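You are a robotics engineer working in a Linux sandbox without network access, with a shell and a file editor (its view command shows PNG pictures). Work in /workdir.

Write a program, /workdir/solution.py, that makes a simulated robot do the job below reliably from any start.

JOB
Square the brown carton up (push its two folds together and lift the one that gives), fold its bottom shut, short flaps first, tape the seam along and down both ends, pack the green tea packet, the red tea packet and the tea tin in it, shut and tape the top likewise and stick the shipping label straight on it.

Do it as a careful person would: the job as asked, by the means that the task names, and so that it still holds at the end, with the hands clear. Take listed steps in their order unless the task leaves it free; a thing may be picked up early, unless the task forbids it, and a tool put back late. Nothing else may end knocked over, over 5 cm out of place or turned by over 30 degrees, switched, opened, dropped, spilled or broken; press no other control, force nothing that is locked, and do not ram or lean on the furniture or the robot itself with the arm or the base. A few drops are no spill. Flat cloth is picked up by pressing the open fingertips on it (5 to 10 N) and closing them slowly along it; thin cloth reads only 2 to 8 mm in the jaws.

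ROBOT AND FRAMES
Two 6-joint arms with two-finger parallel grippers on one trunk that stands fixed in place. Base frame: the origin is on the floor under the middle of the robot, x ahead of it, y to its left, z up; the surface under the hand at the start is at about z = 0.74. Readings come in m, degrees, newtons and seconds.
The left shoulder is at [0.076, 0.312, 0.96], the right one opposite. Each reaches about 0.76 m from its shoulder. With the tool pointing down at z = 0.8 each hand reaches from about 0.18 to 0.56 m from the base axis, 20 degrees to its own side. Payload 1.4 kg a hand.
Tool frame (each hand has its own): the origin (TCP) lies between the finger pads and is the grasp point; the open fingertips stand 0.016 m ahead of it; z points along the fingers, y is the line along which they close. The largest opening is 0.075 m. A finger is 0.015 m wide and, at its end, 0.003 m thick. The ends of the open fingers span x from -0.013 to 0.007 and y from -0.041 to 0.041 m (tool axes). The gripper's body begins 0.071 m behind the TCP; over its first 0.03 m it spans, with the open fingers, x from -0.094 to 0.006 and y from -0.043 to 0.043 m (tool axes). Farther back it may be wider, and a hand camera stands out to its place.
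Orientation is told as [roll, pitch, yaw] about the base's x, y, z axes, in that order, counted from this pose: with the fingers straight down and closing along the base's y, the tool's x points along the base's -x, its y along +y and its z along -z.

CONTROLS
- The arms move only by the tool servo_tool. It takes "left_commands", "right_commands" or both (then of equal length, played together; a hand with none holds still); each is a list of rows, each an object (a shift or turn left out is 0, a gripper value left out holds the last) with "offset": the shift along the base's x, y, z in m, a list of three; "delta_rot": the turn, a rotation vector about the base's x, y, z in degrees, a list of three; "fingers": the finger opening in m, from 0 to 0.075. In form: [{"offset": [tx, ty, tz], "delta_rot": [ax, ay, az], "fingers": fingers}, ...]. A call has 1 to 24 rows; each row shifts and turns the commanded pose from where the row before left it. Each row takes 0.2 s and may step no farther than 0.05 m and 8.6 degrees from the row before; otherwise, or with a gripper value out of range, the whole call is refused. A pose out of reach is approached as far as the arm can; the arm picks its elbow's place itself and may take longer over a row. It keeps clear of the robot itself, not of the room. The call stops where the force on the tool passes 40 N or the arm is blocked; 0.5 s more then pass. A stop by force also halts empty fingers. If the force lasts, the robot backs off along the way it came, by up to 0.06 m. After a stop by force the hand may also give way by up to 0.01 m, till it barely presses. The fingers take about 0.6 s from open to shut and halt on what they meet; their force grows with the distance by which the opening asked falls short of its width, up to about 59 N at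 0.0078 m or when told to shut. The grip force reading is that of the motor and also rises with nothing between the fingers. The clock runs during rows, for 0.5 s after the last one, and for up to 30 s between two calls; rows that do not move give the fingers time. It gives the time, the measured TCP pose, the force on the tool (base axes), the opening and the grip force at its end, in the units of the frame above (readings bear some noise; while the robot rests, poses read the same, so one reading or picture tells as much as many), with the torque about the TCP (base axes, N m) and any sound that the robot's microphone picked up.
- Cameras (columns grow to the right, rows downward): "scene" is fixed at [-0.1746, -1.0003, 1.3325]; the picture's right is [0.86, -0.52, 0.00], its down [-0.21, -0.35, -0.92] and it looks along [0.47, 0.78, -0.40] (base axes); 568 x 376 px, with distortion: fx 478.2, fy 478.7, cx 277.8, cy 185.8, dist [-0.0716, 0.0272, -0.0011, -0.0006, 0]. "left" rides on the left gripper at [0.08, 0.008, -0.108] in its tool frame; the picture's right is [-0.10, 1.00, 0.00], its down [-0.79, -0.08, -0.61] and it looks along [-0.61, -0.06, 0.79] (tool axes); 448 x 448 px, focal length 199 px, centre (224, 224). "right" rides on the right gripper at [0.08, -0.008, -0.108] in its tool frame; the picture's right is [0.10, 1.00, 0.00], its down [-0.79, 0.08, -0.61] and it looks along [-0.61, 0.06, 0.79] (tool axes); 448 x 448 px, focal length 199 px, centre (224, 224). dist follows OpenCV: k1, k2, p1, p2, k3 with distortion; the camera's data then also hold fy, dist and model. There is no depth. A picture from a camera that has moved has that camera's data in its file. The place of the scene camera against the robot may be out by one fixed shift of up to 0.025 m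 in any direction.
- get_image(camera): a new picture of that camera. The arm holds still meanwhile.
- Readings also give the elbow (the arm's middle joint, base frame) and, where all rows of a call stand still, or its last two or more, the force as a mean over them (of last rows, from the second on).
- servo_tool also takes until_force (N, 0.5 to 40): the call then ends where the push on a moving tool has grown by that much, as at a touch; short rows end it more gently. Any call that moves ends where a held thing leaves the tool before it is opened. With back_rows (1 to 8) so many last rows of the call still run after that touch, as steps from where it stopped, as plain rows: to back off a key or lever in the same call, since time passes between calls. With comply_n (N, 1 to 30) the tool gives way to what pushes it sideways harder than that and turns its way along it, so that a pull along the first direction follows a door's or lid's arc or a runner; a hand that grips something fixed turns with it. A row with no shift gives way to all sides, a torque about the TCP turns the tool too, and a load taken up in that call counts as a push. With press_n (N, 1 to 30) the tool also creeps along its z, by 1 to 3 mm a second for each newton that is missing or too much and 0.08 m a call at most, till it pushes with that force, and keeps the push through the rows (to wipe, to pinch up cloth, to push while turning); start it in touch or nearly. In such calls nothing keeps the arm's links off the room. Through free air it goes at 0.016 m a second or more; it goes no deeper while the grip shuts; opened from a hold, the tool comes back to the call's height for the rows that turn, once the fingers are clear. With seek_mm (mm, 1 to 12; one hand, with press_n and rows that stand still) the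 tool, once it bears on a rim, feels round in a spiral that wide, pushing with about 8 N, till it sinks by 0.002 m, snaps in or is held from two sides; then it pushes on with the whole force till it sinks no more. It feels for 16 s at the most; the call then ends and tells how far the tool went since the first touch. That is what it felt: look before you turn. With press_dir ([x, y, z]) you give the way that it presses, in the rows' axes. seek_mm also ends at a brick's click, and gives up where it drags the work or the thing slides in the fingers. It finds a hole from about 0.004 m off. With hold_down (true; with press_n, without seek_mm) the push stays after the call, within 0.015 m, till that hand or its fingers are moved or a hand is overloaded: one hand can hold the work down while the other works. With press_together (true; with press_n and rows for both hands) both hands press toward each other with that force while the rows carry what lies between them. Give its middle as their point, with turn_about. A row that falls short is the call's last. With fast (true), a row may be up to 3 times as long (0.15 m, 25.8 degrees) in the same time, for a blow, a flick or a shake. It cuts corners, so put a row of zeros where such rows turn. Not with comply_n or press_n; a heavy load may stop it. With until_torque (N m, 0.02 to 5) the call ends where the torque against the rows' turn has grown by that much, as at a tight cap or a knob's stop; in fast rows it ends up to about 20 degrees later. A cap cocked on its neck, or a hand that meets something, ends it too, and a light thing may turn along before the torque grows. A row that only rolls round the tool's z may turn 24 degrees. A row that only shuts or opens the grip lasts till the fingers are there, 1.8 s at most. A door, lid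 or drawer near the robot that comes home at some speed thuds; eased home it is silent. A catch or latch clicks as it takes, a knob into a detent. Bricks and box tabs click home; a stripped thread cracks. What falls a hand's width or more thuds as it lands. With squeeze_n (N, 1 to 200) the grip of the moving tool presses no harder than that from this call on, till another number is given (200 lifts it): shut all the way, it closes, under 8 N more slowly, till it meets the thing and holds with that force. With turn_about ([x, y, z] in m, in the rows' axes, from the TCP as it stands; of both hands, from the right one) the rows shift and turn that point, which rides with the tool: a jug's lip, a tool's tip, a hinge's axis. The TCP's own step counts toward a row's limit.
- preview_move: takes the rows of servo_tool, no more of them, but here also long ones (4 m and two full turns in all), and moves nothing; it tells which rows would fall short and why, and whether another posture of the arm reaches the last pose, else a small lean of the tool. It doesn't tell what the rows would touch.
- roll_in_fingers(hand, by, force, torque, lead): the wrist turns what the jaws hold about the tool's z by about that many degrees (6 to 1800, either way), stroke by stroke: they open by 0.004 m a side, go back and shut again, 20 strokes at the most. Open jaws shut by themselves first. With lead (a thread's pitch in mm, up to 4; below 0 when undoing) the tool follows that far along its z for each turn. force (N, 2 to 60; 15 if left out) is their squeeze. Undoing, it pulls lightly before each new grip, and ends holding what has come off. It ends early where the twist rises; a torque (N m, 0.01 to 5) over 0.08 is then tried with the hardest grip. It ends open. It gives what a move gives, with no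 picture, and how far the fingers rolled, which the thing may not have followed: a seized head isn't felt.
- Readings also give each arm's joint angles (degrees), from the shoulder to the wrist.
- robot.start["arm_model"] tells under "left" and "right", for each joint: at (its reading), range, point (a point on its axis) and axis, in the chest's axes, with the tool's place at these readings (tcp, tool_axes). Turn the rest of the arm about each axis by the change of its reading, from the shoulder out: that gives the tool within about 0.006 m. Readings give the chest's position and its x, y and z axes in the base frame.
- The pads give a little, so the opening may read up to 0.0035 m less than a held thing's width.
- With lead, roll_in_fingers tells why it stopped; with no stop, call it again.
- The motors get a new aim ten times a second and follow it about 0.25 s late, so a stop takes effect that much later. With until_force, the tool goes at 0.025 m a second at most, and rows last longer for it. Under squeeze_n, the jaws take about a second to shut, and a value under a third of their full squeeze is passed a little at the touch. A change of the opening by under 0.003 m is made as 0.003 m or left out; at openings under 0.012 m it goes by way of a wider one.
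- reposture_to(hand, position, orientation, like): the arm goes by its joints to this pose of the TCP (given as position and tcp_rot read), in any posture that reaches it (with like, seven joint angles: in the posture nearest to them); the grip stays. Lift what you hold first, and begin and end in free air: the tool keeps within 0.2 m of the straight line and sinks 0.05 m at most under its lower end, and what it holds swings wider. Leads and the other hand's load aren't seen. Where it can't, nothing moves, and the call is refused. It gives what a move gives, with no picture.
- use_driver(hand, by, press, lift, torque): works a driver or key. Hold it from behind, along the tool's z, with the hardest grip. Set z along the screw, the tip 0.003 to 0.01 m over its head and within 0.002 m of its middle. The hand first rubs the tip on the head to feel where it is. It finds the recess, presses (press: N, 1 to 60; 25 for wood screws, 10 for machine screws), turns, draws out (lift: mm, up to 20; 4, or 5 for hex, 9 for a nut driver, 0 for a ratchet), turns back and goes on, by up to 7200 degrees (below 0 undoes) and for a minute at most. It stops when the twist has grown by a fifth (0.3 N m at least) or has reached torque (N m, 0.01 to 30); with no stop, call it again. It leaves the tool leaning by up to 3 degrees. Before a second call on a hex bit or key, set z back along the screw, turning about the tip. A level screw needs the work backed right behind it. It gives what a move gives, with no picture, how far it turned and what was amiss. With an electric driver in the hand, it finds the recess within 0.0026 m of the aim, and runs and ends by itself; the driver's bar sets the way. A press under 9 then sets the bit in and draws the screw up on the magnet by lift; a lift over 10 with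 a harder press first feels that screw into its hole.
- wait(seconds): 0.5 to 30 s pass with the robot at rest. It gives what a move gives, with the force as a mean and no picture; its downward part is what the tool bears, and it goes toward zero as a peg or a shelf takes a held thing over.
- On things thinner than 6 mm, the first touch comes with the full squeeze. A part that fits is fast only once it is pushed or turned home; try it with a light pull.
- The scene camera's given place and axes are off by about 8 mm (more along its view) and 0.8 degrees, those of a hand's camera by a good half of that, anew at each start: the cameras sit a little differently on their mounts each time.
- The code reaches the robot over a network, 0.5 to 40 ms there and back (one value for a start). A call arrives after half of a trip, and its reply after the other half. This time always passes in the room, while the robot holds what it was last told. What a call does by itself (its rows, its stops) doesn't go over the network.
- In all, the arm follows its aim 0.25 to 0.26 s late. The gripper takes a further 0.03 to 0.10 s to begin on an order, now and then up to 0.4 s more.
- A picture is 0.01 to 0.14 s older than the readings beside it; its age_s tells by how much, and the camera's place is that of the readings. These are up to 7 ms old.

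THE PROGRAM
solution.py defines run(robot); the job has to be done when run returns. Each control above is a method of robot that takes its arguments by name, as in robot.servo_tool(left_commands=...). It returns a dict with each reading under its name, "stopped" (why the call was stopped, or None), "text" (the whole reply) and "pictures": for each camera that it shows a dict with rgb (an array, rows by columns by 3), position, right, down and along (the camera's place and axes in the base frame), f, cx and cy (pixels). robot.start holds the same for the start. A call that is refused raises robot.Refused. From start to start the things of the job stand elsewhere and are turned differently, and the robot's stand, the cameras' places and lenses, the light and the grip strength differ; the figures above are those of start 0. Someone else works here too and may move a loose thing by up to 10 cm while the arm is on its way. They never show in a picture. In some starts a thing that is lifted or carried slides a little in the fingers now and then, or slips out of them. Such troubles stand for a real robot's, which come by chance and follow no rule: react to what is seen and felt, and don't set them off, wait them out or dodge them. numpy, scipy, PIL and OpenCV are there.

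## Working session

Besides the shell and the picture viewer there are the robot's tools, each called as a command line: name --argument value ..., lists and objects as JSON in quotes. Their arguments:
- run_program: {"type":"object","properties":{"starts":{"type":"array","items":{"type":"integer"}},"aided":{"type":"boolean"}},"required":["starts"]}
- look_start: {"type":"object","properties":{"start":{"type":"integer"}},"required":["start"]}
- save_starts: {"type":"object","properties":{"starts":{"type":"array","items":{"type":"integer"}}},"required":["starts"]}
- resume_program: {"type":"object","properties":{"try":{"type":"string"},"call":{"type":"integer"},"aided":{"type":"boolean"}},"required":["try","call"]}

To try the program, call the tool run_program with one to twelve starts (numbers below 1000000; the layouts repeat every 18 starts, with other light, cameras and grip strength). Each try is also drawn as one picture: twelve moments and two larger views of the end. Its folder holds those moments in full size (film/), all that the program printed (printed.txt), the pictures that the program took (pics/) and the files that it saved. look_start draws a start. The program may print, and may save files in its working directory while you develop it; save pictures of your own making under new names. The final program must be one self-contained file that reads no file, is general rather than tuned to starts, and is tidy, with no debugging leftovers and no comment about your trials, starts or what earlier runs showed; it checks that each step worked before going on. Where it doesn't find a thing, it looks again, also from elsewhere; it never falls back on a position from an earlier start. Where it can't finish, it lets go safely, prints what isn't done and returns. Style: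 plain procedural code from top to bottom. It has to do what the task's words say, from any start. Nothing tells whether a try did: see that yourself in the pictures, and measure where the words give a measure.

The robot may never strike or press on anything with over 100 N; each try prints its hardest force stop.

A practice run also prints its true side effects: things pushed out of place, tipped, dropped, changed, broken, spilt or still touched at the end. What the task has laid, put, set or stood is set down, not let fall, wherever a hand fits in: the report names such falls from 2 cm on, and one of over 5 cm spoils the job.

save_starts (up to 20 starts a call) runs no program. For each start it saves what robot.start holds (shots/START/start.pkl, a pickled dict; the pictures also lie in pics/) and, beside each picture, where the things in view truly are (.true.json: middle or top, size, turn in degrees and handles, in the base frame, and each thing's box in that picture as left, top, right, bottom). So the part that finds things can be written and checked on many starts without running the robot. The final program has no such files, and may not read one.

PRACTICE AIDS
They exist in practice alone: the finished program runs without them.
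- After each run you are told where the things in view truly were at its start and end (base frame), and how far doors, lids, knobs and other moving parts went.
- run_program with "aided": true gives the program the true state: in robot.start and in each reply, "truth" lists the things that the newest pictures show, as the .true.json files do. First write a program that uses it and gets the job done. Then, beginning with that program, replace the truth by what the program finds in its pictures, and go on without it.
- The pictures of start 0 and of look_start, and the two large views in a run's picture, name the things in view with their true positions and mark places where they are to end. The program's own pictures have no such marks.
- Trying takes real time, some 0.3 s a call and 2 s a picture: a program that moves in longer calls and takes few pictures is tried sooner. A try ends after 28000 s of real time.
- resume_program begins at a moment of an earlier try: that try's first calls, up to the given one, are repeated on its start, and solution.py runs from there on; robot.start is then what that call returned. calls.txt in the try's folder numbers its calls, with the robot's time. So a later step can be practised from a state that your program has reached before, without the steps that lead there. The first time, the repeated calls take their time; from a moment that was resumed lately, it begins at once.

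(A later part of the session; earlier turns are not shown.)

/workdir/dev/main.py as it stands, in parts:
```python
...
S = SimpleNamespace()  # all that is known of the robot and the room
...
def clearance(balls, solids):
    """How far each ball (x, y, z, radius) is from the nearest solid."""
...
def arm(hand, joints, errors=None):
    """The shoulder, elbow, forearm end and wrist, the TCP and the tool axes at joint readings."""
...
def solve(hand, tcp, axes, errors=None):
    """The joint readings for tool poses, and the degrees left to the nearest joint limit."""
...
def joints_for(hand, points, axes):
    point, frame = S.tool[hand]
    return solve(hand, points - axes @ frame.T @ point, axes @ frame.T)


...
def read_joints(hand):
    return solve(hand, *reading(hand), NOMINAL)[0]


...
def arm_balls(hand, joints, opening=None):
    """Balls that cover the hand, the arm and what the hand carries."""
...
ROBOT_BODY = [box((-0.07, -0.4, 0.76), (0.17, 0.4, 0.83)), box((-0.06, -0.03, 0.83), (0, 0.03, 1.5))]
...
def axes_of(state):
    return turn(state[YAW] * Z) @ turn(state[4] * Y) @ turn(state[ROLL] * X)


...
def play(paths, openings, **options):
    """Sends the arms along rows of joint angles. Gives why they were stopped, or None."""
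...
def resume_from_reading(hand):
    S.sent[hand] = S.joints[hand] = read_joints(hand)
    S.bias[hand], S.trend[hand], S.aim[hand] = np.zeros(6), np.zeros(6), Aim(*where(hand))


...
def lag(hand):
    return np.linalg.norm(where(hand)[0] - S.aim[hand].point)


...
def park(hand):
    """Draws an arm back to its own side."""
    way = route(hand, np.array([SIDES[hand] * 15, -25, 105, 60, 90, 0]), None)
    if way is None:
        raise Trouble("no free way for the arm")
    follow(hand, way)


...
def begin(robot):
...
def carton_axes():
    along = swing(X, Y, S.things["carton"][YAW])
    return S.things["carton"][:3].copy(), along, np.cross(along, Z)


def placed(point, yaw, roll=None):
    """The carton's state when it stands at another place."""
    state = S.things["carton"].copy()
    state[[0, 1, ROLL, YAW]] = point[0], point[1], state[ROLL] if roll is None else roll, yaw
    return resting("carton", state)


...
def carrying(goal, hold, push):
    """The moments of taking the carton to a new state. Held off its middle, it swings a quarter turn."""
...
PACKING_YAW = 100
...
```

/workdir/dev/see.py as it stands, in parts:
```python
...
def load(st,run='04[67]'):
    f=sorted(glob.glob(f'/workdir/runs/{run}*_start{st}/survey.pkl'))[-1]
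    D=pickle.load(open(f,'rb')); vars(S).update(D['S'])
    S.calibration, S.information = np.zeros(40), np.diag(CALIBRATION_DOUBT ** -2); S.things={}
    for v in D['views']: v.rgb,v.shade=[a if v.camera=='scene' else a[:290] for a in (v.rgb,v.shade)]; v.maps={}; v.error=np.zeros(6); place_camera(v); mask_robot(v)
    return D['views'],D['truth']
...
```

```bash
cd /workdir && cat src/6_square.py src/7_fold.py
```

```text
# ---------------------------------------------------------------- squaring the carton up

ANY_WAY = [15 * X, 15 * Y, 30 * Z]  # the leeway of a hand that works with its shut fingertips


def carton_axes():
    along = swing(X, Y, S.things["carton"][YAW])
    return S.things["carton"][:3].copy(), along, np.cross(along, Z)


def placed(point, yaw, roll=None):
    """The carton's state when it stands at another place."""
    state = S.things["carton"].copy()
    state[[0, 1, ROLL, YAW]] = point[0], point[1], state[ROLL] if roll is None else roll, yaw
    return resting("carton", state)


def lying(walls, slide=0):
    """The state of the carton on its side at another angle of the walls, its lowest wall slid along."""
    state, along = S.things["carton"].copy(), carton_axes()[1]
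    state[:3] += WIDTH / 2 * (swing(-along, Z, walls) - swing(-along, Z, state[WALLS])) + slide * along
    state[WALLS] = walls
    return resting("carton", state)


def drag_flat(goal):
    """Slides the flat carton under the fingertips of both hands to a place, square to the robot."""
    def pressing(state, rise, force):
        along = swing(X, Y, state[YAW])
        return {hand: Aim(np.r_[state[:2], TABLE + 0.012 + rise] + side * 0.08 * along, leaning(along, -side * 20, 12, side * 15), force, 0)
                for hand, side in SIDES.items()} | dict(carton=state)

    def plan():
        start, end = S.things["carton"].copy(), placed(goal, 90)
        return [pressing(start, 0.07, 0 * Z), pressing(start, 0.01, 0 * Z), pressing(start, 0, -5 * Z),
                pressing(end, 0, 2 * unit(end - start)[:3] * [1, 1, 0] - 5 * Z), pressing(end, 0, -4 * Z), pressing(end, 0.06, 0 * Z)]

    _, near, down, slide, rest, away = approach(plan, dict.fromkeys(SIDES, ANY_WAY))
    move(near)
    settle(*SIDES)
    move(down, slide, step=0.01)
    trim(SIDES, 0.8, Z)
    move(rest)
    move(away)


def stopping(walls, push, slide=0, lift=0):
    """The left fingertips stop the carton at its left fold. Also gives its right fold and the push there."""
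    state, along = lying(walls, slide), carton_axes()[1]
    half = WIDTH / 2 * swing(-along, Z, walls) - LENGTH / 2 * along
    foot = (state[:3] - half + 0.003 * along) * [1, 1, 0] + (TABLE + 0.002 + lift) * Z
    force = push * unit(half) if lift else 0.7 * push * (unit(half) @ along) * along - 5 * Z
    left = Aim(foot, leaning(along, np.interp(walls, [82, 87], [-26, -42]), 8, 20), force, 0)
    return dict(left=left, carton=state), state[:3] + half + lift / 2 * Z, -push * unit(half)


def push_at(walls):
    return np.interp(walls, [10, 15, 22, 30, 45, 60, 82], [24, 19, 15, 13, 11, 9, 7])


def squeezing(walls, push, drop):
    """The shut right fingertips reach below the right fold and push it toward the left one."""
    (moment, fold, force), along = stopping(walls, push), carton_axes()[1]
    lean, drop = walls / 3, drop + 0.0001 * walls
    tip = fold - drop * Z + (drop * np.tan(np.radians(lean - 8)) - 0.003 - CARD * walls / 90) * along
    return dict(moment, right=Aim(tip, leaning(along, lean, 8, -15), force, 0))


def cradling(walls, push, slide=0, lift=0):
    """The right fold lies in the open right jaws: one finger is beside it, the other on the upper wall."""
    (moment, fold, force), along = stopping(walls, push, slide, lift), carton_axes()[1]
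    axes = leaning(along, 18, 10, -8)
    drop = 0.07 * axes[2, 1] - CARD
    tip = fold - drop * Z + (drop * np.tan(np.radians(min(18, 90 - walls))) - CARD) * along
    return dict(moment, right=Aim(tip + 0.035 * axes[:, 1], axes, force, 0.07))


def beside_folds(moment):
    """The moments in which the hands come down beside the two folds."""
    left, right, along = moment["left"], moment["right"], carton_axes()[1]
    return [dict(left=Aim(left.point + 0.005 * along + rise * Z, left.axes, down * Z, 0),
                 right=right._replace(point=right.point - 0.012 * along - rise * right.axes[:, 2] + 0.004 * Z * (right.opening > 0)))
            for rise, down in ((0.07, 0), (0.014, 0), (0, -6))]


def come_down(plan, leeway):
    """Sets the hands beside the folds. The carton will slide up to the left one, so it is noted there."""
    _, near, down, *_ = approach(plan, leeway)
    move(near)
    settle(*SIDES)
    move(down, step=0.005)
    trim(["right"])
    along = carton_axes()[1]
    S.things["carton"][:3] += along * (0.005 + (where("left")[0] - down["left"].point) @ along)
    return plan()[3:]


def break_open():
    """Pushes the two folds together and lifts the right one, so that the carton stays a little open."""
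    walls = S.things["carton"][WALLS] if S.things["carton"][WALLS] > 5 else 2
    drop = min(WIDTH * np.sin(np.radians(walls)) + 0.001, 0.015)
    stages = [(2 + push / 7, push) for push in (4, 10, 16, 21, 26, 27)] if walls == 2 else [(walls, 4), (walls, 10)]
    stages += [(angle, push_at(angle)) for angle in (10, 15, 22, 30, 45, 60, 72, 82) if angle > walls]
    for moment in come_down(lambda: beside_folds(squeezing(walls, 0, drop)) + [squeezing(*stage, drop) for stage in stages],
                            {"left": [6 * X, 12 * Y, 15 * Z], "right": [20 * Y, 30 * Z]}):
        move(moment, step=0.01, stoppable=True)
        reached, along = moment["carton"][WALLS], carton_axes()[1]
        if abs((where("right")[0] - moment["right"].point) @ along) > 0.035:
            break
        trim(["right"], 0.7, along if reached < 25 else swing(-along, Z, reached))
    move(*[dict(right=squeezing(angle, 0, 0.02)["right"], carton=lying(angle)) for angle in (70, 55, 40, 25, 15) if angle < reached],
         dict(right=squeezing(min(reached, 15), -3, drop)["right"], carton=lying(min(reached, 15))), step=0.015)
    move(dict(left=shifted("left", 0.008 * Y + 0.004 * Z), right=shifted("right", -0.025 * Y)))
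    withdraw(SIDES, 0.07)


def crease():
    """Raises the walls beyond square and holds them there, so that they spring back to square."""
    def raise_walls(moments, lifted=False):
        for moment in moments:
            move(moment, step=0.012)
            trim(["right"], 0.7, swing(-along, Z, moment["carton"][WALLS]))
            if lifted:
                trim(["left"], 0.8, along)

    def bearing_down(angle, press):
        moment = cradling(angle, 0)
        return dict(right=moment["right"]._replace(force=along - press * Z), carton=moment["carton"])

    walls = S.things["carton"][WALLS]
    angles = [angle for angle in (22, 30, 45, 60, 72, 82) if angle > walls]
    leeway = {"left": ANY_WAY, "right": [20 * Y]}
    rising = come_down(lambda: beside_folds(cradling(walls, 0)) + [cradling(walls, 3)] + [cradling(angle, push_at(angle)) for angle in angles], leeway)
    along = carton_axes()[1]
    raise_walls(rising)

    # The left hand has to lean out of the wall's way, so the carton slides off the tea's board first.
    slide = min(S.left_end - 0.11 - S.aim["left"].point[1], 0)
    sliding = [cradling(82, 6, share * slide, 0.012) for share in (0, 0, 0.3, 0.6)]
    beyond = [cradling(angle, 6, share * slide, 0.012) for angle, share in ((84, 0.8), (87, 1), (93, 1), (99, 1))]
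    raise_walls(sliding, True)
    turn_hands(beyond, leeway)
    raise_walls(beyond, True)

    move(bearing_down(101, 18))
    move(dict(left=shifted("left", 0.01 * along + 0.003 * Z)))
    withdraw(["left"], 0.05)
    park("left")
    move(*[bearing_down(*stage) for stage in ((112, 15), (124, 13), (135, 13))], step=0.008)
    wait(50)
    S.bias["right"] *= 0.5
    move(*[bearing_down(angle, 3) for angle in (125, 115, 105, 92)], step=0.008)
    move(dict(right=shifted("right", 0.025 * Z - 0.015 * along), carton=lying(90)))
    park("right")
    wait(8)


def look_at_walls():
    look("carton", [lying(angle) for angle in range(2, 125, 8)])


def open_a_little():
    look_at_walls()
    goal = np.array([min(S.spot[0], max(0.42, S.near + 0.045)), S.right_end + 0.023 + (LENGTH + WIDTH) / 2, 0])
    for _ in range(3):
        miss = np.abs(S.things["carton"][[0, 1, YAW]] - [*goal[:2], 90])
        if S.things["carton"][WALLS] > 12 or np.all(miss < [0.025, 0.008, 4]):
            break
        drag_flat(goal)
        look("carton")
    if S.things["carton"][WALLS] < 15:
        break_open()
        look_at_walls()
    if S.things["carton"][WALLS] < 15:
        raise Trouble("the carton stays flat")


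def square_up():
    if S.attempt:
        wait(10)
        open_a_little()
    if S.things["carton"][WALLS] < 86:
        crease()
        look_at_walls()
    if abs(S.things["carton"][WALLS] - 90) > 4 + 2 * S.attempt:
        raise Trouble("the carton is not square")


# ---------------------------------------------------------------- turning and folding the carton

def pinching(state, hold, gap, push, lean, rise=0):
    """The shut fingertips of both hands are at the same point of the two short walls."""
    axes, moment = axes_of(state), dict(carton=state)
    for hand, side in SIDES.items():
        point = state[:3] + axes @ (hold + side * np.array([LENGTH / 2 + CARD + gap, -0.003, 0])) + rise * Z
        moment[hand] = Aim(point, turn(lean * axes[:, 0]) @ pointing(90, state[YAW] - 90 - side * 35, 0), -side * push * axes[:, 0], 0)
    return moment


def carrying(goal, hold, push):
    """The moments of taking the carton to a new state. Held off its middle, it swings a quarter turn."""
    start = S.things["carton"].copy()
    goal = np.r_[goal[:WALLS], start[WALLS:]]
    shares = np.linspace(0, 1, 7)[1:]
    states = [resting("carton", start + share * (goal - start)) for share in shares]
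    first, last = (state[:3] + axes_of(state) @ hold for state in (start, goal))
    swings = goal[ROLL] != start[ROLL]
    top = np.r_[last[:2], max(state[2] + (axes_of(state) @ hold)[2] for state in states) + (0.015 if swings else 0.003)]
    moments = [pinching(start, hold, 0.05, 0, 45, 0.1), pinching(start, hold, 0.018, 0, 35), pinching(start, hold, 0, push, 35)]
    for share, state in zip(shares, states):
        state[:3] = first + share * (top - first) - axes_of(state) @ hold
        moments.append(pinching(state, hold, 0, push, 35 + 35 * swings * share))
    lean = 35 + 35 * swings
    return moments + [pinching(goal, hold, 0, push, lean), pinching(goal, hold, 0.025, 0, lean), pinching(goal, hold, 0.055, 0, 45, 0.08)]


def carry(goal, hold, push):
    _, beside, pinch, *way, down, loose, away = approach(lambda: carrying(goal, hold, push), dict.fromkeys(SIDES, ANY_WAY))
    move(beside)
    settle(*SIDES)
    move(pinch, step=0.008)
    move(*way, step=0.01)
    trim(SIDES, 0.7, axes_of(goal)[:, 0])
    move(down, step=0.006)
    move(loose, step=0.008)
    move(away)


def turn_over(roll, place, yaw):
    """Tumbles the carton away from the robot, quarter by quarter, till it has this roll."""
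    for _ in range(5):
        state = S.things["carton"]
        latest = np.ceil(state[ROLL] / 90) * 90
        look("carton", [placed(state, state[YAW], angle) for angle in (latest, latest - 90)])
        state, across = S.things["carton"], carton_axes()[2]
        if state[ROLL] == roll:
            return bring(place, yaw)
        hold = -0.035 * across if state[ROLL] % 180 else -0.05 * across - 0.011 * Z
        carry(placed(place, yaw, state[ROLL] + 90), hold @ axes_of(state), 5)
    raise Trouble("the carton does not turn over")


def bring(place, yaw):
    """Shifts the standing carton to a place and a turn, unless it is there."""
    for _ in range(4):
        look("carton")
        state = S.things["carton"]
        if np.all(np.abs(state[[0, 1, YAW]] - [*place[:2], yaw]) < [0.018, 0.018, 6]):
            return
        carry(placed(place, yaw), 0.02 * Z @ axes_of(state), 4 if state[ROLL] == 180 else 6)
    raise Trouble("the carton does not go to its place")


def upper_flaps():
    """The near and the far long flap, then the short ones."""
    return BOTTOM if S.things["carton"][ROLL] == 180 else TOP[[1, 0, 2, 3]]


def with_flaps(flaps, angle):
    state = S.things["carton"].copy()
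    state[flaps] = angle
    return state


def fold(plan, leeway, bearing=None):
    """Folds flaps by a plan, holds them at the deepest and lets them rise again.

    Gives False, with the hands clear, where a flap did not follow."""
    _, beside, *moments = approach(plan, leeway)
    deepest = np.argmax([moment["carton"][upper_flaps()].sum() for moment in moments])
    move(beside)
    settle(*SIDES)
    for k, moment in enumerate(moments[:deepest + 1] + [moments[deepest]] * 2):
        move(moment, step=0.012)
        if max(map(lag, SIDES)) > 0.022:
            S.bias = {hand: 0.3 * bias for hand, bias in S.bias.items()}
            move(*moments[min(k, deepest)::-1], beside, step=0.012)
            withdraw(SIDES, 0.05)
            return False
        for hand in SIDES:
            trim([hand], 0.6, bearing if moment[hand].force.any() else None)
    wait(15)
    S.bias = {hand: 0.5 * bias for hand, bias in S.bias.items()}
    move(*moments[deepest + 1:], step=0.012)
    return True


def check_flaps(folded, flaps, expected, least):
    look("carton", [with_flaps(flaps, expected * folded)], flaps)
    if not folded or S.things["carton"][flaps].min() < least:
        raise Trouble("a flap stands up again")


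def on_short_flaps(angle, reach, gap=0, push=0):
    """Each hand's shut fingertips are on one of the upper short flaps."""
    centre, along, _ = carton_axes()
    moment = dict(carton=with_flaps(upper_flaps()[2:], angle))
    for hand, side in SIDES.items():
        out, normal = side * along, swing(side * along, Z, angle)
        point = centre + SHORT_HINGE * Z + LENGTH / 2 * out + reach * swing(Z, -out, angle) + (0.0045 + gap) * normal
        moment[hand] = Aim(point, turn(-20 * along) @ pointing(32, heading(-out), -side * 10), -push * normal, 0)
    return moment


def fold_short_flaps():
    """Folds the short flaps on into the carton, so that they spring back to nearly level."""
    def plan():
        stages = ([(0, 0.075, 0.05), (0, 0.058, 0.015)] + [(angle, 0.056, 0, min(1 + angle / 12, 4.5)) for angle in range(0, 129, 16)]
                  + [(110, 0.05, 0, 2), (90, 0.05), (70, 0.05), (60, 0.05, 0.02), (0, 0.11, 0.02)])
        return [on_short_flaps(*stage) for stage in stages]

    if S.attempt:
        bring(S.spot, 90)
    check_flaps(fold(plan, dict.fromkeys(SIDES, [15 * X, 6 * Y, 30 * Z])), upper_flaps()[2:], 80, 65)


def spanning(rise):
    """Each finger of the open right hand is on a short flap."""
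    centre, along, across = carton_axes()
    return Aim(centre + 0.022 * across + (SHORT_HINGE + rise) * Z, leaning(along, 0, 18, 0), -3 * Z * (rise < 0), OPEN)


def on_edge(hand, angle, rise=0, overlap=0.016):
    """The side of the shut fingers bears down on a long flap's edge, so that the carton keeps its stand."""
    (centre, along, across), side = carton_axes(), SIDES[hand]
    edge = centre + LONG_HINGE * Z + side * (0.078 * along - (WIDTH + CARD) / 2 * across) + FLAP * swing(Z, side * across, angle)
    force = np.interp(angle, [0, 15, 35], [1, 2, 0]) * side * across - np.interp(angle, [25, 66], [9, 5.5]) * Z
    axes = pointing(76 + 4 * side, heading(across) - 40 * side, 0)
    return Aim(edge + rise * Z + axes @ [-0.008, 0, overlap], axes, force * (rise == 0), 0)


def fold_long_flaps():
    """Folds the near long flap while the right hand keeps the short ones down, which would block it; then the far one."""
    def moment(near, far, short, left, right):
        return dict(left=left, right=right, carton=with_flaps(upper_flaps(), [near, far, short, short]))

    def angles(first):
        return np.linspace(first, 91, int(91 - first) // 10 + 2)

    def plan():
        near, far = S.things["carton"][upper_flaps()[:2]]
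        above, down = (spanning(0.12), spanning(-0.005)) if far < 15 else (on_edge("right", far, 0.04),) * 2
        shut = on_edge("left", 91, 0, -0.012)
        return ([moment(near, far, 80, on_edge("left", near, 0.04), above),
                 moment(near, far, 80, on_edge("left", near, 0.012), spanning(0.035) if far < 15 else above),
                 moment(near, far, 90, on_edge("left", near, 0.003), down)]
                + [moment(angle, far, 90, on_edge("left", angle), down) for angle in angles(near)]
                + [moment(91, far, 90, shut, right) for right in (down, above, on_edge("right", far, 0.04), on_edge("right", far, 0.005))]
                + [moment(91, angle, 90, shut, on_edge("right", angle)) for angle in angles(far)]
                + [moment(angle, angle, 88, on_edge("left", angle, rise, -0.012), on_edge("right", angle, rise))
                   for angle, rise in ((70, 0.001), (53, 0.003), (53, 0.05))])

    if S.attempt:
        look("carton", flaps=upper_flaps()[:2])
        bring(S.spot, 90)
    check_flaps(fold(plan, dict.fromkeys(SIDES, [12 * X, 3 * Y]), Z), upper_flaps()[:2], 53, 45)
    S.things["carton"][upper_flaps()[2:]] = 88
```

```bash
cd /workdir && awk '/=== step 13/{f=1} f' runs/058_start1/log.txt | grep -v " pic " | sed 's/  */ /g; s/\[ /[/g; s/ [0-9]*s\]/]/; s/ h\[.*//; s/ p-\?0 / /; s/fold_short_flaps.//' | cut -c1-170 | head -14; cat src/8b_pack.py src/9_run.py
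```

```text
[642] ## === step 13 fold the short top flaps
[643] _flaps/fold/approach/travel/follow l e=[-3 15 38]/4 F=[-4 4 -1] g0 (432 -254 792) r0 y97.4 w87.5 [nan 90 90 nan|-1 -0 -1 -1]
[644] _flaps/fold/approach/travel/follow r e=[-1 4 -1]/1 F=[1 0 2] g0 (432 -254 792) r0 y97.4 w87.5 [nan 90 90 nan|-1 -0 -1 -1]
[645] hort_flaps/fold/approach/look/wait (432 -254 792) r0 y97.4 w87.5 [nan 90 90 nan|-1 -0 -1 -1]
[648] ## look carton True 0.50 (432 -256 792) r0 y96.7 w87.7 [90 90 90 90|0 0 0 0] TRUE (432 -254 792) r0 p-0 y97.4 w87.5 [nan 90 nan nan|-1 -0 -1 -1] cpu1
[649] fold/move l e=[-2 18 36]/5 F=[-4 5 -2] g0 r e=[-2 5 -2]/1 F=[4 -2 0] g0 (432 -254 792) r0 y97.4 w87.5 [nan 90 nan nan|-1 -0 -1 -1]
[650] fold/settle/move l e=[-15 20 0]/5 F=[2 -4 -1] g0 r e=[2 -1 1]/1 F=[-4 2 0] g0 (432 -254 792) r0 y97.4 w87.5 [nan 90 nan nan|-1 -0 -1 -1]
[651] fold/settle/move l e=[-13 16 -3]/4 F=[-1 -1 2] g0 r e=[-1 1 0]/1 F=[-4 3 0] g0 (432 -254 792) r0 y97.4 w87.5 [nan 90 nan nan|-1 -0 -1 -1]
[652] fold/settle/move l e=[-12 15 -7]/5 F=[-2 2 0] g0 r e=[-1 1 0]/1 F=[1 0 1] g0 (432 -254 792) r0 y97.4 w87.5 [nan 90 nan nan|-1 -0 -1 -1]
[653] fold/move l e=[-11 13 -6]/4 F=[-5 6 0] g0 r e=[-2 1 0]/1 F=[3 -2 1] g0 (432 -254 792) r-0 y97.4 w87.5 [nan 90 nan nan|-1 -0 -1 3]
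[654] fold/move l e=[-13 12 -9]/4 F=[-4 8 1] g0 r e=[3 0 -1]/1 F=[4 -5 0] g0 (432 -248 792) r0 y97.3 w87.5 [nan 90 nan nan|-1 -0 9 10]
[655] fold/move l e=[-15 24 -16]/7 F=[-6 11 0] g0 r e=[3 -1 0]/1 F=[4 -6 1] g0 (432 -248 792) r0 y97.3 w87.5 [nan 90 nan nan|-1 -0 14 23]
[656] fold/move l e=[-5 18 21]/5 F=[5 -6 2] g0 r e=[-1 1 0]/1 F=[-4 2 -1] g0 (432 -248 792) r0 y97.3 w87.5 [nan 90 nan nan|-1 -0 1 8]
[657] old_short_flaps/fold/withdraw/move l e=[-2 15 23]/4 F=[3 -4 1] g0 r e=[1 0 0]/1 F=[-4 2 0] g0 (432 -248 792) r0 y97.3 w87.5 [nan 90 nan nan|-1 -0 1 8]
# ---------------------------------------------------------------- packing

PACKING_YAW = 100


def in_carton(name):
    centre, along, across = carton_axes()
    offset = S.things[name][:3] - centre
    return abs(offset @ along) < LENGTH / 2 and abs(offset @ across) < WIDTH / 2


def is_free(name, state, margin, others):
    """Whether a thing in this state would keep a margin from the others."""
    points = outline(solids_of(name, state))[0]
    return clearance(np.c_[points, np.zeros(len(points))], [s for other in others if other != name for s in solids_of(other)]).min() > margin


def packing_tool(name):
    """The slanted grip with which the hand and its camera fit between the carton's ends."""
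    return gripping(np.array([0 if name == "tea tin" else 0.02, 0, 0.016]), pointing(33, 0, 0))


def best_turn(hand, name, state, tool):
    """The cost of taking a thing in this state, and by which of its turns that look alike."""
    return min((adapt([{hand: over(state + yaw * np.eye(6)[YAW], rise, 0.07)} for rise in (0, 0.1)], {hand: []}, {hand: tool}, [name])[0], yaw)
               for yaw in range(0, 360, 20 if name == "tea tin" else 180))


def set_within_reach(name):
    """The left hand sets a thing down beside the carton, where the right one can take it."""
    tool = gripping(np.array([0, 0, 0.016]), pointing(28, 0, 0))
    spots = [np.r_[x, S.left_end - y, TABLE, 0, 0, yaw] for x in np.arange(S.near + 0.05, S.far - 0.08, 0.03)
             for y in (0.045, 0.06, 0.08) for yaw in ((0,) if name == "tea tin" else (-25, 0))]
    spots = [spot for spot in spots if is_free(name, spot, 0.007, S.things)]
    if not spots:
        raise Trouble(f"there is no room for the {name}")
    spot = min(spots, key=lambda spot: best_turn("left", name, spot, tool)[0] + best_turn("right", name, spot, packing_tool(name))[0])
    spot[YAW] += best_turn("left", name, spot, tool)[1]
    if "left" not in S.carried:
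        take("left", name, tool, [12 * Y], 15, best_turn("left", name, S.things[name], tool)[1], [spot])
        move(dict(left=shifted("left", 0.07 * Z)), step=0.012)
    travel(dict(left=over(spot, 0.07)))
    settle("left")
    creep("left", over(spot, press=2))
    let_go("left", 0.068)
    move(dict(left=over(spot, 0.07)))
    park("left")
    look(name)


def slot(name, end, side):
    """The state of a thing in one end of the carton and so far to one side. It leans off that side."""
    centre, along, across = carton_axes()
    place = centre + end * (0.072 if name == "tea tin" else 0.052) * along + side * across
    return np.r_[place - (SHORT_HINGE - CARD / 2 - 0.08 * abs(side)) * Z, -190 * end * side, 0, heading(end * along)]


def pack(name):
    def plan(end, side):
        above, inside, down = (over(slot(name, end, side), rise) for rise in (0.205, 0.11, 0))
        return [dict(right=aim) for aim in (above._replace(axes=turn(-10 * Y) @ above.axes), inside, down._replace(force=-2 * Z))]

    if "right" not in S.carried:
        if not S.carried:
            bring(S.packing_spot, PACKING_YAW)
            look(name)
            if in_carton(name):
                return
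        if S.carried or best_turn("right", name, S.things[name], packing_tool(name))[0] > 12:
            set_within_reach(name)
        take("right", name, packing_tool(name), [], 15, best_turn("right", name, S.things[name], packing_tool(name))[1])
        move(dict(right=shifted("right", 0.08 * Z)), step=0.012)
    slots = [(end, side) for end in (-1, 1) for side in ((-0.044, -0.037, 0.037, 0.044) if name == "tea tin" else (-0.025, 0.025))
             if is_free(name, slot(name, end, side), 0.004, ITEMS)]
    if not slots:
        raise Trouble(f"there is no room for the {name}")
    end, side = min(slots, key=lambda choice: adapt(plan(*choice), {"right": []})[0])
    above, inside, down = approach(lambda: plan(end, side), {"right": []})
    move(above)
    settle("right")
    creep("right", inside["right"])
    creep("right", down["right"])
    let_go("right", GRIPPED[name] + 0.009)
    move(inside, above, step=0.015)
    look(name)
    if not in_carton(name):
        raise Trouble(f"the {name} is not in the carton")


# ---------------------------------------------------------------- labelling

def peeling(back, rise, opening=None):
    """The label is so far back from and above its place on the feeder."""
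    state = S.things["feeder"]
    return dict(left=Aim(state[:3] + axes_of(state) @ [-back, 0, 0.073 + rise], axes_of(state), 0 * Z, opening))


def label_place(flip):
    centre, along, across = carton_axes()
    return np.r_[centre + 0.03 * across + (LONG_HINGE + CARD) * Z, 0, 0, heading(along) + flip]


def laying(flip, ahead, rise, opening=None):
    """The label's held end is so far ahead of and above its place on the carton."""
    aim = over(label_place(flip), rise, opening)
    return dict(left=aim._replace(point=aim.point + ahead * aim.axes[:, 0]))


def dabbing(flip, x, y, rise, press=0):
    state = label_place(flip)
    return dict(right=Aim(state[:3] + axes_of(state) @ [x, y, rise], pointing(30, S.things["carton"][YAW] - 73, 0), -press * Z, 0))


def fetch_label():
    def plan():
        return [peeling(0.06, 0.03, 0.03), peeling(0.04, 0, 0.03), peeling(0, 0, 0.03), peeling(0.08, 0.04, 0), peeling(0.11, 0.12)]

    look("feeder")
    choices = [(flip, gripping(np.array([-0.043, 0, 0]), pointing(66, 0, roll))) for roll in (90, -90) for flip in (0, 180)]
    (_, tools), S.flip = min(((adapt(plan() + [laying(flip, 0.018, 0.11), laying(flip, 0, 0.015)], {"left": [4 * X]}, {"left": tool}), flip)
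                              for flip, tool in choices), key=lambda pair: pair[0][0])
    _, before, at, *away = approach(plan, {"left": []}, "feeder", tools)
    move(before)
    settle("left")
    creep("left", at["left"])
    S.things["label"] = state_of(*at["left"][:2])
    hold("left", "label", 200, 0.7)
    move(away[0], step=0.004)
    move(away[1], step=0.01)


def stick_label():
    """Lays the label's free end down, presses it while the left hand lets go, and dabs the rest on."""
    def plan():
        return [laying(S.flip, 0.018, 0.11) | dabbing(S.flip, 0.1, 0, 0.1), laying(S.flip, 0, 0.015) | dabbing(S.flip, 0.02, 0, 0)]

    if "label" not in S.things:
        fetch_label()
    if "left" in S.carried:
        approach(plan, {"left": [], "right": ANY_WAY})
        move(laying(S.flip, 0.018, 0.085), step=0.01)
        settle("left")
        move(*[laying(S.flip, *stage) for stage in ((0.018, 0.065), (0.015, 0.05), (0.008, 0.035), (0.003, 0.022), (0, 0.014))], step=0.005)
        move(dabbing(S.flip, 0.025, 0, 0.025))
        settle("right")
        move(dabbing(S.flip, 0.02, 0, 0, 8), step=0.006)
        let_go("left", 0.012)
        S.things["label"] = label_place(S.flip)
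        move(laying(S.flip, -0.048, 0.024), step=0.004)
        move(laying(S.flip, -0.1, 0.08), step=0.01)
        park("left")
        move(dabbing(S.flip, 0.02, 0, 0.015), step=0.008)
        for x, y in ((0.043, 0.024), (0.043, -0.024), (0, -0.024), (0, 0.024), (-0.043, 0.024), (-0.043, -0.024)):
            move(dabbing(S.flip, x, y, 0.012))
            move(dabbing(S.flip, x, y, 0, 6), dabbing(S.flip, x, y, 0, 6), dabbing(S.flip, x, y, 0.012), step=0.006)
        move(dabbing(S.flip, 0, 0, 0.1))
    look("label")
    miss = S.things["label"] - label_place(S.flip)
    if np.linalg.norm(miss[:3]) > 0.025 or abs(wrap(miss[YAW], 180)) > 6:
        raise Trouble("the label is not straight on the carton")


# ---------------------------------------------------------------- the job

STEPS = [("find the things", survey),
         ("push the carton's folds together", open_a_little),
         ("square the carton up", square_up),
         ("turn its bottom up", lambda: turn_over(180, S.spot, 90)),
         ("fold the short bottom flaps", fold_short_flaps),
         ("fold the long bottom flaps", fold_long_flaps),
         ("tape the bottom", tape_seam),
         ("put the tape gun down", return_gun),
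         ("make the bottom hold", check_seam),
         ("turn the carton upright", lambda: turn_over(360, S.packing_spot, PACKING_YAW)),
         *[(f"pack the {name}", lambda name=name: pack(name)) for name in ITEMS],
         ("fold the short top flaps", fold_short_flaps),
         ("fold the long top flaps", fold_long_flaps),
         ("tape the top", tape_seam),
         ("put the tape gun down", return_gun),
         ("lay the tape gun as it was", lay_gun_as_it_was),
         ("make the top hold", check_seam),
         ("stick the label on", stick_label),
         ("draw the hands back", lambda: [park(hand) for hand in SIDES])]


def do(name, step):
    """Tries a step up to three times. Tells whether it worked."""
    for S.attempt in range(3):
        try:
            step()
            return True
        except (Trouble, S.robot.Refused) as trouble:
            print(f"Could not {name}: {trouble}.")
            back_off()
    return False


def run(robot):
    begin(robot)
    for k, (name, step) in enumerate(STEPS):
        if not do(name, step):
            print("Not done:", "; ".join(name for name, _ in STEPS[k:]))
            break
```

```bash
cd /workdir && awk '/=== step 13/{exit} {print}' runs/058_start1/log.txt | grep " l e=\|STOP\|=== " | sed 's/  */ /g; s/\[ /[/g; s/ [0-9]*s\]/]/; s/ (.*//' | cut -c1-150 | tail -32; grep -c . runs/058_start1/log.txt; grep "STOP" runs/058_start1/log.txt | head
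```

```text
[417] ambda>/turn_over/carry/settle/move l e=[-1 4 14]/2 F=[-1 0 2] g0 r e=[1 0 1]/0 F=[1 -1 0] g0
[418] ambda>/turn_over/carry/settle/move l e=[-1 4 13]/2 F=[0 0 1] g0 r e=[0 0 0]/0 F=[1 -1 0] g0
[419] <lambda>/turn_over/carry/move l e=[1 2 15]/3 F=[-4 9 2] g0 r e=[-2 3 0]/1 F=[4 -6 -1] g0
[420] <lambda>/turn_over/carry/move l e=[11 3 1]/2 F=[-6 8 -2] g0 r e=[-1 4 0]/2 F=[-3 -2 -1] g0
[421] <lambda>/turn_over/carry/move l e=[-7 6 3]/2 F=[0 4 3] g0 r e=[-6 8 2]/2 F=[0 -3 2] g0
[422] <lambda>/turn_over/carry/move l e=[-4 10 -1]/2 F=[2 -4 -1] g0 r e=[-6 3 1]/1 F=[-4 3 0] g0
[423] <lambda>/turn_over/carry/move l e=[-4 6 6]/3 F=[3 -3 0] g0 r e=[-3 1 -3]/2 F=[2 -2 0] g0
[428] _over/carry/approach/travel/follow l e=[-4 18 34]/5 F=[2 -2 0] g0
[434] <lambda>/turn_over/carry/move l e=[-6 19 34]/5 F=[1 0 2] g0 r e=[-3 4 -2]/2 F=[0 -1 1] g0
[435] ambda>/turn_over/carry/settle/move l e=[-7 13 10]/2 F=[-1 1 1] g0 r e=[2 2 -1]/1 F=[-1 1 1] g0
[436] ambda>/turn_over/carry/settle/move l e=[0 5 21]/1 F=[0 3 2] g0 r e=[1 0 1]/0 F=[-1 2 1] g0
[437] ambda>/turn_over/carry/settle/move l e=[0 4 21]/1 F=[-2 2 2] g0 r e=[-1 1 1]/0 F=[-2 3 1] g0
[438] <lambda>/turn_over/carry/move l e=[-3 -3 24]/2 F=[0 6 3] g0 r e=[0 2 2]/1 F=[0 -5 -1] g0
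[439] <lambda>/turn_over/carry/move l e=[11 -3 8]/2 F=[-5 9 0] g0 r e=[0 -1 1]/1 F=[-4 -4 -1] g0
[440] <lambda>/turn_over/carry/move l e=[-9 2 0]/3 F=[-1 4 4] g0 r e=[-7 7 12]/4 F=[1 -10 17] g0
[441] <lambda>/turn_over/carry/move l e=[-4 5 -2]/2 F=[2 -4 -1] g0 r e=[-6 4 2]/2 F=[-4 4 0] g0
[442] <lambda>/turn_over/carry/move l e=[-1 2 7]/2 F=[4 -3 0] g0 r e=[-5 0 0]/1 F=[2 -2 0] g0
[451] bring/carry/approach/travel/follow l e=[-2 16 38]/4 F=[3 -3 0] g0
[457] lambda>/turn_over/bring/carry/move l e=[-3 19 34]/5 F=[1 0 2] g0 r e=[-7 6 0]/2 F=[1 0 1] g0
[458] /turn_over/bring/carry/settle/move l e=[-6 11 7]/2 F=[0 -1 2] g0 r e=[3 1 -1]/1 F=[-1 2 2] g0
[459] /turn_over/bring/carry/settle/move l e=[-1 3 17]/1 F=[-1 3 1] g0 r e=[1 0 0]/1 F=[-2 3 0] g0
[460] /turn_over/bring/carry/settle/move l e=[0 2 19]/1 F=[-1 3 3] g0 r e=[1 0 1]/1 F=[-2 2 1] g0
[461] lambda>/turn_over/bring/carry/move l e=[-5 -6 26]/2 F=[-1 8 4] g0 r e=[3 2 2]/1 F=[2 -8 -4] g0
[462] lambda>/turn_over/bring/carry/move l e=[-4 -4 21]/1 F=[-4 9 2] g0 r e=[3 4 3]/2 F=[-2 -3 1] g0
[463] lambda>/turn_over/bring/carry/move l e=[-2 -5 24]/1 F=[-4 10 2] g0 r e=[1 3 1]/0 F=[1 -7 1] g0
[464] lambda>/turn_over/bring/carry/move l e=[3 0 21]/1 F=[2 -4 -2] g0 r e=[-1 -1 -1]/1 F=[-2 2 1] g0
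[465] lambda>/turn_over/bring/carry/move l e=[14 -10 29]/3 F=[0 0 -1] g0 r e=[1 -3 -1]/2 F=[-1 2 0] g0
[470] ## === step 10 pack the green tea packet
[483] da>/pack/look/glance/travel/follow l e=[-4 17 36]/5 F=[-2 0 -2] g0
[486] k/take/approach/travel/park/follow l e=[-4 16 35]/5 F=[2 0 3] g0
[530] ## === step 11 pack the red tea packet
[587] ## === step 12 pack the tea tin
894
```

```bash
cd /workdir && awk '/=== step 7/{f=1} /^\[417/{exit} f' runs/058_start1/log.txt | grep -v " pic " | sed 's/  */ /g; s/\[ /[/g; s/ [0-9]*s\]/]/; s/ TRUE.*//; s/ w87.*//' | cut -c1-140 | grep " l e=\|STOP\|=== \|PRINT"; python3 - <<'E'
import pickle,sys,glob
sys.path.insert(0,'dev')
import main as M
from main import *
np.set_printoptions(precision=1,suppress=True,linewidth=200)
for f in sorted(glob.glob('runs/058_start1/look_*.pkl'),key=lambda f:int(f.split('_')[-1][:-4])):
    n=int(f.split('_')[-1][:-4])
    if 360<n<430:
        D=pickle.load(open(f,'rb')); print(n,D['S']['sent']['left'],D['S']['sent']['right'])
E
```

```text
[363] ## === step 7 put the tape gun down
[370] approach/look/glance/travel/follow l e=[109 75 131]/15 F=[0 -1 2] g0 ? (420 -602 861) y12.0 t4 h[332. -639. 867.]
[371] approach/look/glance/travel/follow l e=[1 -4 5]/0 F=[-2 5 2] g0 ? (420 -602 861) y12.0 t4 h[332. -639. 867.]
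[391] ## === step 8 make the bottom hold
[398] ## PRINT Could not make the bottom hold: the tape does not hold the flaps.
[403] ## === step 9 turn the carton upright
[408] _over/carry/approach/travel/follow l e=[2 1 -2]/1 F=[2 -4 0] g0 (423 -197 866) r180 p0 y125.2
[415] <lambda>/turn_over/carry/move l e=[-2 5 12]/2 F=[0 4 0] g0 r e=[-5 5 0]/1 F=[-1 1 0] g0 (423 -197 866) r180 p-0 y125.2
[416] ambda>/turn_over/carry/settle/move l e=[-1 4 14]/2 F=[0 0 2] g0 r e=[4 -1 0]/1 F=[-3 4 1] g0 (423 -197 866) r180 p-0 y125.2
369 [ 15.1 -25.1 105.2  60.6  90.7   0.7] [-57.6  34.4  91.2  46.9 109.5 110.3]
373 [-70.2  70.5  38.7  12.6 108.1 -90.1] [-57.6  34.4  91.2  46.9 109.5 110.3]
378 [-70.2  70.5  38.7  12.6 108.1 -90.1] [-57.6  34.3  91.2  46.3 109.5 110.2]
390 [-70.2  70.5  38.7  12.6 108.1 -90.1] [-57.1  31.4  95.1  39.2 114.2 111.9]
395 [-70.2  70.5  38.7  12.6 108.1 -90.1] [-57.1  31.4  95.1  39.2 114.2 111.9]
398 [-70.2  70.5  38.7  12.6 108.1 -90.1] [-37.8 -17.5 110.3  83.2 120.7  94.1]
402 [-70.3  72.4  34.2  15.6 107.8 -89.5] [-39.5 -14.  108.5  81.  119.8  95.1]
407 [-70.3  72.4  34.2  15.6 107.8 -89.5] [-39.5 -14.  108.5  81.  119.8  95.1]
414 [-70.4  15.8  99.6  38.1 134.6 -90.9] [-23.3  36.6  68.2  78.9 141.2 -75.5]
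427 [-53.   19.4 106.7   7.2 108.7 -50.1] [-34.5  17.9  98.2  50.1 140.3 -52.5]
```

```bash
cd /workdir && python3 - <<'E'
import pickle,sys,glob
sys.path.insert(0,'dev')
import main as M
from main import *
np.set_printoptions(precision=3,suppress=True,linewidth=200)
D=pickle.load(open('runs/058_start1/look_414.pkl','rb')); vars(S).update(D['S'])
st=S.things['carton']; across=carton_axes()[2]
hold=(-0.05*across-0.011*Z)@axes_of(st)
ms=carrying(placed(S.packing_spot,PACKING_YAW,270),hold,5)
for m in ms[:4]:
    j,sp=joints_for('left',*m['left'][:2]); b=arm_balls('left',j)
    c=clearance(b,ROBOT_BODY[:1]); k=c.argmin()
    print(j,sp,'plinth',c.min(),k,len(b),b[k], 'pts',np.array(arm('left',j)[0]).round(3).tolist())
E
cat dev/wrapper.py
```

```text
[-70.407  15.964  99.43   37.494 133.884 -90.246] 27.75394199805973 plinth 0.13457599182589816 21 33 [ 0.139 -0.127  0.984  0.019] pts [[0.061, 0.284, 0.959], [0.083, 0.212, 1.212], [0.166, -0.021, 1.161], [0.179, -0.055, 1.097]]
[-72.59   32.635 102.834  17.152 143.284 -85.996] 32.00411847681498 plinth 0.009609013910609272 21 33 [ 0.155 -0.155  0.859  0.019] pts [[0.06, 0.284, 0.959], [0.101, 0.145, 1.179], [0.166, -0.06, 1.047], [0.177, -0.095, 0.983]]
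[-71.876  35.761  97.69   18.412 142.92  -85.019] 32.980888863614936 plinth 0.009609013910609383 21 33 [ 0.165 -0.17   0.859  0.019] pts [[0.061, 0.284, 0.959], [0.106, 0.134, 1.171], [0.175, -0.074, 1.047], [0.187, -0.11, 0.983]]
[-67.965  31.497 100.277  15.033 133.746 -79.899] 38.10062848903074 plinth 0.037259383013263994 21 33 [ 0.175 -0.157  0.886  0.019] pts [[0.062, 0.284, 0.959], [0.111, 0.153, 1.182], [0.196, -0.053, 1.064], [0.212, -0.093, 1.004]]
import sys; sys.path.insert(0,'/workdir/dev')
import spy
def run(robot): spy.go(robot)
```

```bash
cd /workdir && cat > solution.py <<'E'
import sys; sys.path.insert(0,'/workdir/dev')
from main import *
import main as M
np.set_printoptions(precision=3,suppress=True,linewidth=200)
def run(robot):
    begin(robot); f=open('out.txt','w',buffering=1)
    S.unknown=[]; S.far=0.7
    park('right')
    def go(j):
        a=read_joints('left'); n=int(np.abs(j-a).max()/4)+2
        play({'left':np.linspace(S.joints['left'],j,n)[1:]},{'left':[0]*(n-1)})
        b=arm_balls('left',read_joints('left')); c=clearance(b[:-11],ROBOT_BODY[:1])
        print(j,'err',read_joints('left')-j,'clear',c.min().round(3),b[c.argmin()],[k for k in S.reply if 'left' not in k and 'right' not in k],S.reply['stopped'],file=f)
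        print('   ',' | '.join(l for l in S.reply['text'].split('\n') if not l.startswith(('left_','right_','chest','t:'))),file=f)
    top=np.array([-70.407,15.964,99.43,37.494,133.884,-90.246]); low=np.array([-72.59,32.635,102.834,17.152,143.284,-85.996])
    go(np.array([0,-25,105,60,90,0.])); go(top)
    _,p,R=arm('left',low)
    for d in ([0,0,0.03],[0,0,0.015],[0,0,0],[0,0,-0.01],[0,0,0.03],[0.08,0,0.03],[0.08,0,-0.04],[0.06,0,-0.04],[0.05,0,-0.04],[0.04,0,-0.04],[0.03,0,-0.04],[0.08,0,-0.04],[0.08,0,0.05]):
        print(d,file=f); go(solve('left',p+d,R)[0])
        if lag('left')>1e9: pass
        if np.abs(read_joints('left')-S.joints['left']).max()>1.5: resume_from_reading('left')
E
```

```text
(no output)
```

run_program --starts '[1]'

```text
start 1: the program ran to its end; ended at 23 s after 16 calls; force stops 0; side effects: none; picture: runs/060_start1/film.png
truly, at the start (base frame, m): brown carton middle [0.429, -0.195, 0.742], turned -76.0 degrees; tea packet middle [0.346, 0.146, 0.768], turned -90.0 degrees; brown carton inside top [0.386, -0.206, 0.818], turned -76.0 degrees; tea packet middle [0.346, -0.016, 0.768], turned -90.0 degrees; tea tin middle [0.346, 0.065, 0.768], turned -90.0 degrees; shipping label middle [0.516, 0.065, 0.823], turned -90.0 degrees; parts board middle [0.446, 0.065, 0.744], turned -90.0 degrees; brown carton left bottom flap middle [0.339, -0.187, 0.748], turned to 0.0 degrees (shut 90.0, open 0.0); brown carton front bottom flap middle [0.343, -0.217, 0.742], turned to 0.1 degrees (shut 90.0, open 0.0); label feeder middle [0.542, 0.065, 0.785], turned -90.0 degrees; brown carton left wall middle [0.421, -0.166, 0.748], turned to 2.0 degrees (shut 90.0, open 0.0); tea towel middle [0.429, 0.296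, 0.768], its own corners [[0.437, 0.395, 0.749], [0.537, 0.352, 0.745], [0.493, 0.296, 0.775], [0.313, 0.304, 0.745]], 17% lying open; washing tub middle [0.446, 0.315, 0.77], turned -90.0 degrees; brown carton back bottom flap middle [0.38, -0.362, 0.751], turned to 0.0 degrees (shut 90.0, open 0.0); brown carton left top flap middle [0.504, -0.145, 0.748], turned to 0.0 degrees (shut 90.0, open 0.0); brown carton front top flap middle [0.515, -0.173, 0.742], turned to 0.1 degrees (shut 90.0, open 0.0)
truly, at the end (base frame, m): brown carton middle [0.429, -0.195, 0.742], turned -76.0 degrees; tea packet middle [0.346, 0.146, 0.768], turned -90.0 degrees; brown carton inside top [0.386, -0.206, 0.818], turned -76.0 degrees; tea packet middle [0.346, -0.016, 0.768], turned -90.0 degrees; tea tin middle [0.346, 0.065, 0.768], turned -90.0 degrees; shipping label middle [0.516, 0.065, 0.823], turned -90.0 degrees; brown carton left wall middle [0.421, -0.166, 0.748], turned to 2.0 degrees (shut 90.0, open 0.0); brown carton left bottom flap middle [0.339, -0.187, 0.748], turned to 0.0 degrees (shut 90.0, open 0.0); brown carton front bottom flap middle [0.343, -0.217, 0.742], turned to 0.1 degrees (shut 90.0, open 0.0); brown carton left top flap middle [0.504, -0.145, 0.748], turned to 0.0 degrees (shut 90.0, open 0.0); brown carton front top flap middle [0.515, -0.173, 0.742], turned to 0.1 degrees (shut 90.0, open 0.0); parts board middle [0.446, 0.065, 0.744], turned -90.0 degrees; label feeder middle [0.542, 0.065, 0.785], turned -90.0 degrees; brown carton back wall middle [0.466, -0.34, 0.751], turned to 178.0 degrees (shut 90.0, open 0.0); brown carton back bottom flap middle [0.38, -0.362, 0.751], turned to 0.0 degrees (shut 90.0, open 0.0); brown carton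 back top flap middle [0.552, -0.318, 0.751], turned to 0.0 degrees (shut 90.0, open 0.0)
truly, parts that move: brown carton left bottom flap turns from 90 (shut) to 0 (open) degrees: 0 at the start, 0 to 0 on the way, 0 at the end; brown carton front bottom flap turns from 90 (shut) to 0 (open) degrees: 0.1 at the start, 0.1 to 0.1 on the way, 0.1 at the end; brown carton left wall turns from 90 (shut) to 0 (open) degrees: 2 at the start, 2 to 2 on the way, 2 at the end; brown carton back bottom flap turns from 90 (shut) to 0 (open) degrees: 0 at the start, 0 to 0 on the way, 0 at the end; brown carton left top flap turns from 90 (shut) to 0 (open) degrees: 0 at the start, 0 to 0 on the way, 0 at the end; brown carton front top flap turns from 90 (shut) to 0 (open) degrees: 0.1 at the start, 0.1 to 0.1 on the way, 0.1 at the end; brown carton right bottom flap turns from 90 (shut) to 0 (open) degrees: -0 at the start, -0 to -0 on the way, -0 at the end; brown carton back wall turns from 90 (shut) to 0 (open) degrees: 178 at the start, 178 to 178 on the way, 178 at the end
```

```bash
cd /workdir && cp dev/wrapper.py solution.py; cut -c1-420 runs/060_start1/out.txt
```

```text
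[  0. -25. 105.  60.  90.   0.] err [ 0.647  0.047 -0.181  0.433  0.306  0.113] clear 0.273 [0.179 0.302 1.122 0.019] ['stopped', 'text', 't', 'chest position', 'chest axes', 'pictures'] None
    left joints allow a turn about the tool's z of: [120.0, -130.0]
[-70.407  15.964  99.43   37.494 133.884 -90.246] err [-0.078  0.021  0.198 -0.04  -0.51   0.326] clear 0.134 [ 0.148 -0.125  0.983  0.019] ['stopped', 'text', 't', 'chest position', 'chest axes', 'pictures'] None
    left joints allow a turn about the tool's z of: [220.0, -20.0]
[0, 0, 0.03]
[-72.59   29.498 100.128  22.995 143.284 -85.996] err [ 0.129 -0.14   0.109  0.401 -0.477  0.157] clear 0.041 [ 0.164 -0.153  0.89   0.019] ['stopped', 'text', 't', 'chest position', 'chest axes', 'pictures'] None
    left joints allow a turn about the tool's z of: [210.0, -30.0]
[0, 0, 0.015]
[-72.59   30.994 101.579  20.048 143.284 -85.996] err [ 0.093 -0.126 -0.064  0.387  0.213  0.204] clear 0.027 [ 0.165 -0.153  0.876  0.019] ['stopped', 'text', 't', 'chest position', 'chest axes', 'pictures'] None
    left joints allow a turn about the tool's z of: [0.0, -30.0]
[0, 0, 0]
[-72.59   32.635 102.834  17.152 143.284 -85.996] err [ 0.09  -1.859 -1.057  2.492  0.15   0.421] clear 0.027 [ 0.165 -0.154  0.876  0.019] ['stopped', 'text', 't', 'chest position', 'chest axes', 'pictures'] None
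    left hand out of reach, approached as far as the arm can: row 1 (row 1: the arm would meet the robot's body; short by 0.015 m and 0.0 degrees) | left joints allow a turn about the tool's z of: [0.0, -30.0]
[0, 0, -0.01]
[-72.59   33.806 103.563  15.252 143.284 -85.996] err [ 0.08  -3.042 -1.743  4.371  0.154  0.407] clear 0.027 [ 0.165 -0.154  0.876  0.019] ['stopped', 'text', 't', 'chest position', 'chest axes', 'pictures'] None
    left hand out of reach, approached as far as the arm can: row 1 (row 1: the arm would meet the robot's body; short by 0.014 m and 0.0 degrees) | left joints allow a turn about the tool's z of: [0.0, -30.0]
[0, 0, 0.03]
[-72.59   29.498 100.128  22.995 143.284 -85.996] err [ 0.044  0.154  0.698 -1.428  0.124  0.404] clear 0.038 [ 0.165 -0.154  0.887  0.019] ['stopped', 'text', 't', 'chest position', 'chest axes', 'pictures'] None
    left joints allow a turn about the tool's z of: [210.0, -30.0]
[0.08, 0, 0.03]
[-62.637  33.997  94.674  13.693 137.904 -72.761] err [-0.035 -0.023  0.456 -0.149  0.828  0.115] clear 0.076 [ 0.245 -0.152  0.888  0.019] ['stopped', 'text', 't', 'chest position', 'chest axes', 'pictures'] None
    left joints allow a turn about the tool's z of: [190.0, -40.0]
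[0.08, 0, -0.04]
[-62.637  41.934  99.383   1.048 137.904 -72.761] err [ 0.39  -0.257  0.351 -0.079  0.012  1.444] clear 0.057 [ 0.246 -0.149  0.819  0.019] ['stopped', 'text', 't', 'chest position', 'chest axes', 'pictures'] None
    left joints allow a turn about the tool's z of: [190.0, -40.0]
[0.06, 0, -0.04]
[-64.989  40.581 101.445   2.483 139.306 -75.618] err [ 0.168  0.464  0.201 -1.289 -0.101  1.419] clear 0.037 [ 0.226 -0.153  0.816  0.019] ['stopped', 'text', 't', 'chest position', 'chest axes', 'pictures'] None
    left joints allow a turn about the tool's z of: [200.0, -40.0]
[0.05, 0, -0.04]
[-66.2    39.972 102.329   3.377 139.999 -77.152] err [ 0.308  0.536 -0.114 -0.527  0.062  0.775] clear 0.028 [ 0.217 -0.153  0.817  0.019] ['stopped', 'text', 't', 'chest position', 'chest axes', 'pictures'] None
    left joints allow a turn about the tool's z of: [180.0, -40.0]
[0.04, 0, -0.04]
[-67.435  39.41  103.114   4.393 140.684 -78.761] err [ 0.155  0.53  -0.091 -0.204  0.456  0.56 ] clear 0.017 [ 0.206 -0.153  0.816  0.019] ['stopped', 'text', 't', 'chest position', 'chest axes', 'pictures'] None
    left joints allow a turn about the tool's z of: [170.0, -30.0]
[0.03, 0, -0.04]
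[-68.691  38.896 103.799   5.533 141.358 -80.448] err [ 0.194  0.461 -0.074 -0.305  0.335  0.639] clear 0.007 [ 0.196 -0.153  0.817  0.019] ['stopped', 'text', 't', 'chest position', 'chest axes', 'pictures'] None
    left joints allow a turn about the tool's z of: [160.0, -30.0]
[0.08, 0, -0.04]
[-62.637  41.934  99.383   1.048 137.904 -72.761] err [-0.048 -0.048  0.052  0.291  0.839 -0.232] clear 0.056 [ 0.245 -0.154  0.82   0.019] ['stopped', 'text', 't', 'chest position', 'chest axes', 'pictures'] None
    left joints allow a turn about the tool's z of: [190.0, -40.0]
[0.08, 0, 0.05]
[-62.637  32.276  92.531  17.558 137.904 -72.761] err [ 0.292  0.784 -0.682 -0.821  0.139  1.124] clear 0.092 [ 0.249 -0.156  0.908  0.019] ['stopped', 'text', 't', 'chest position', 'chest axes', 'pictures'] None
    left joints allow a turn about the tool's z of: [190.0, -40.0]
```

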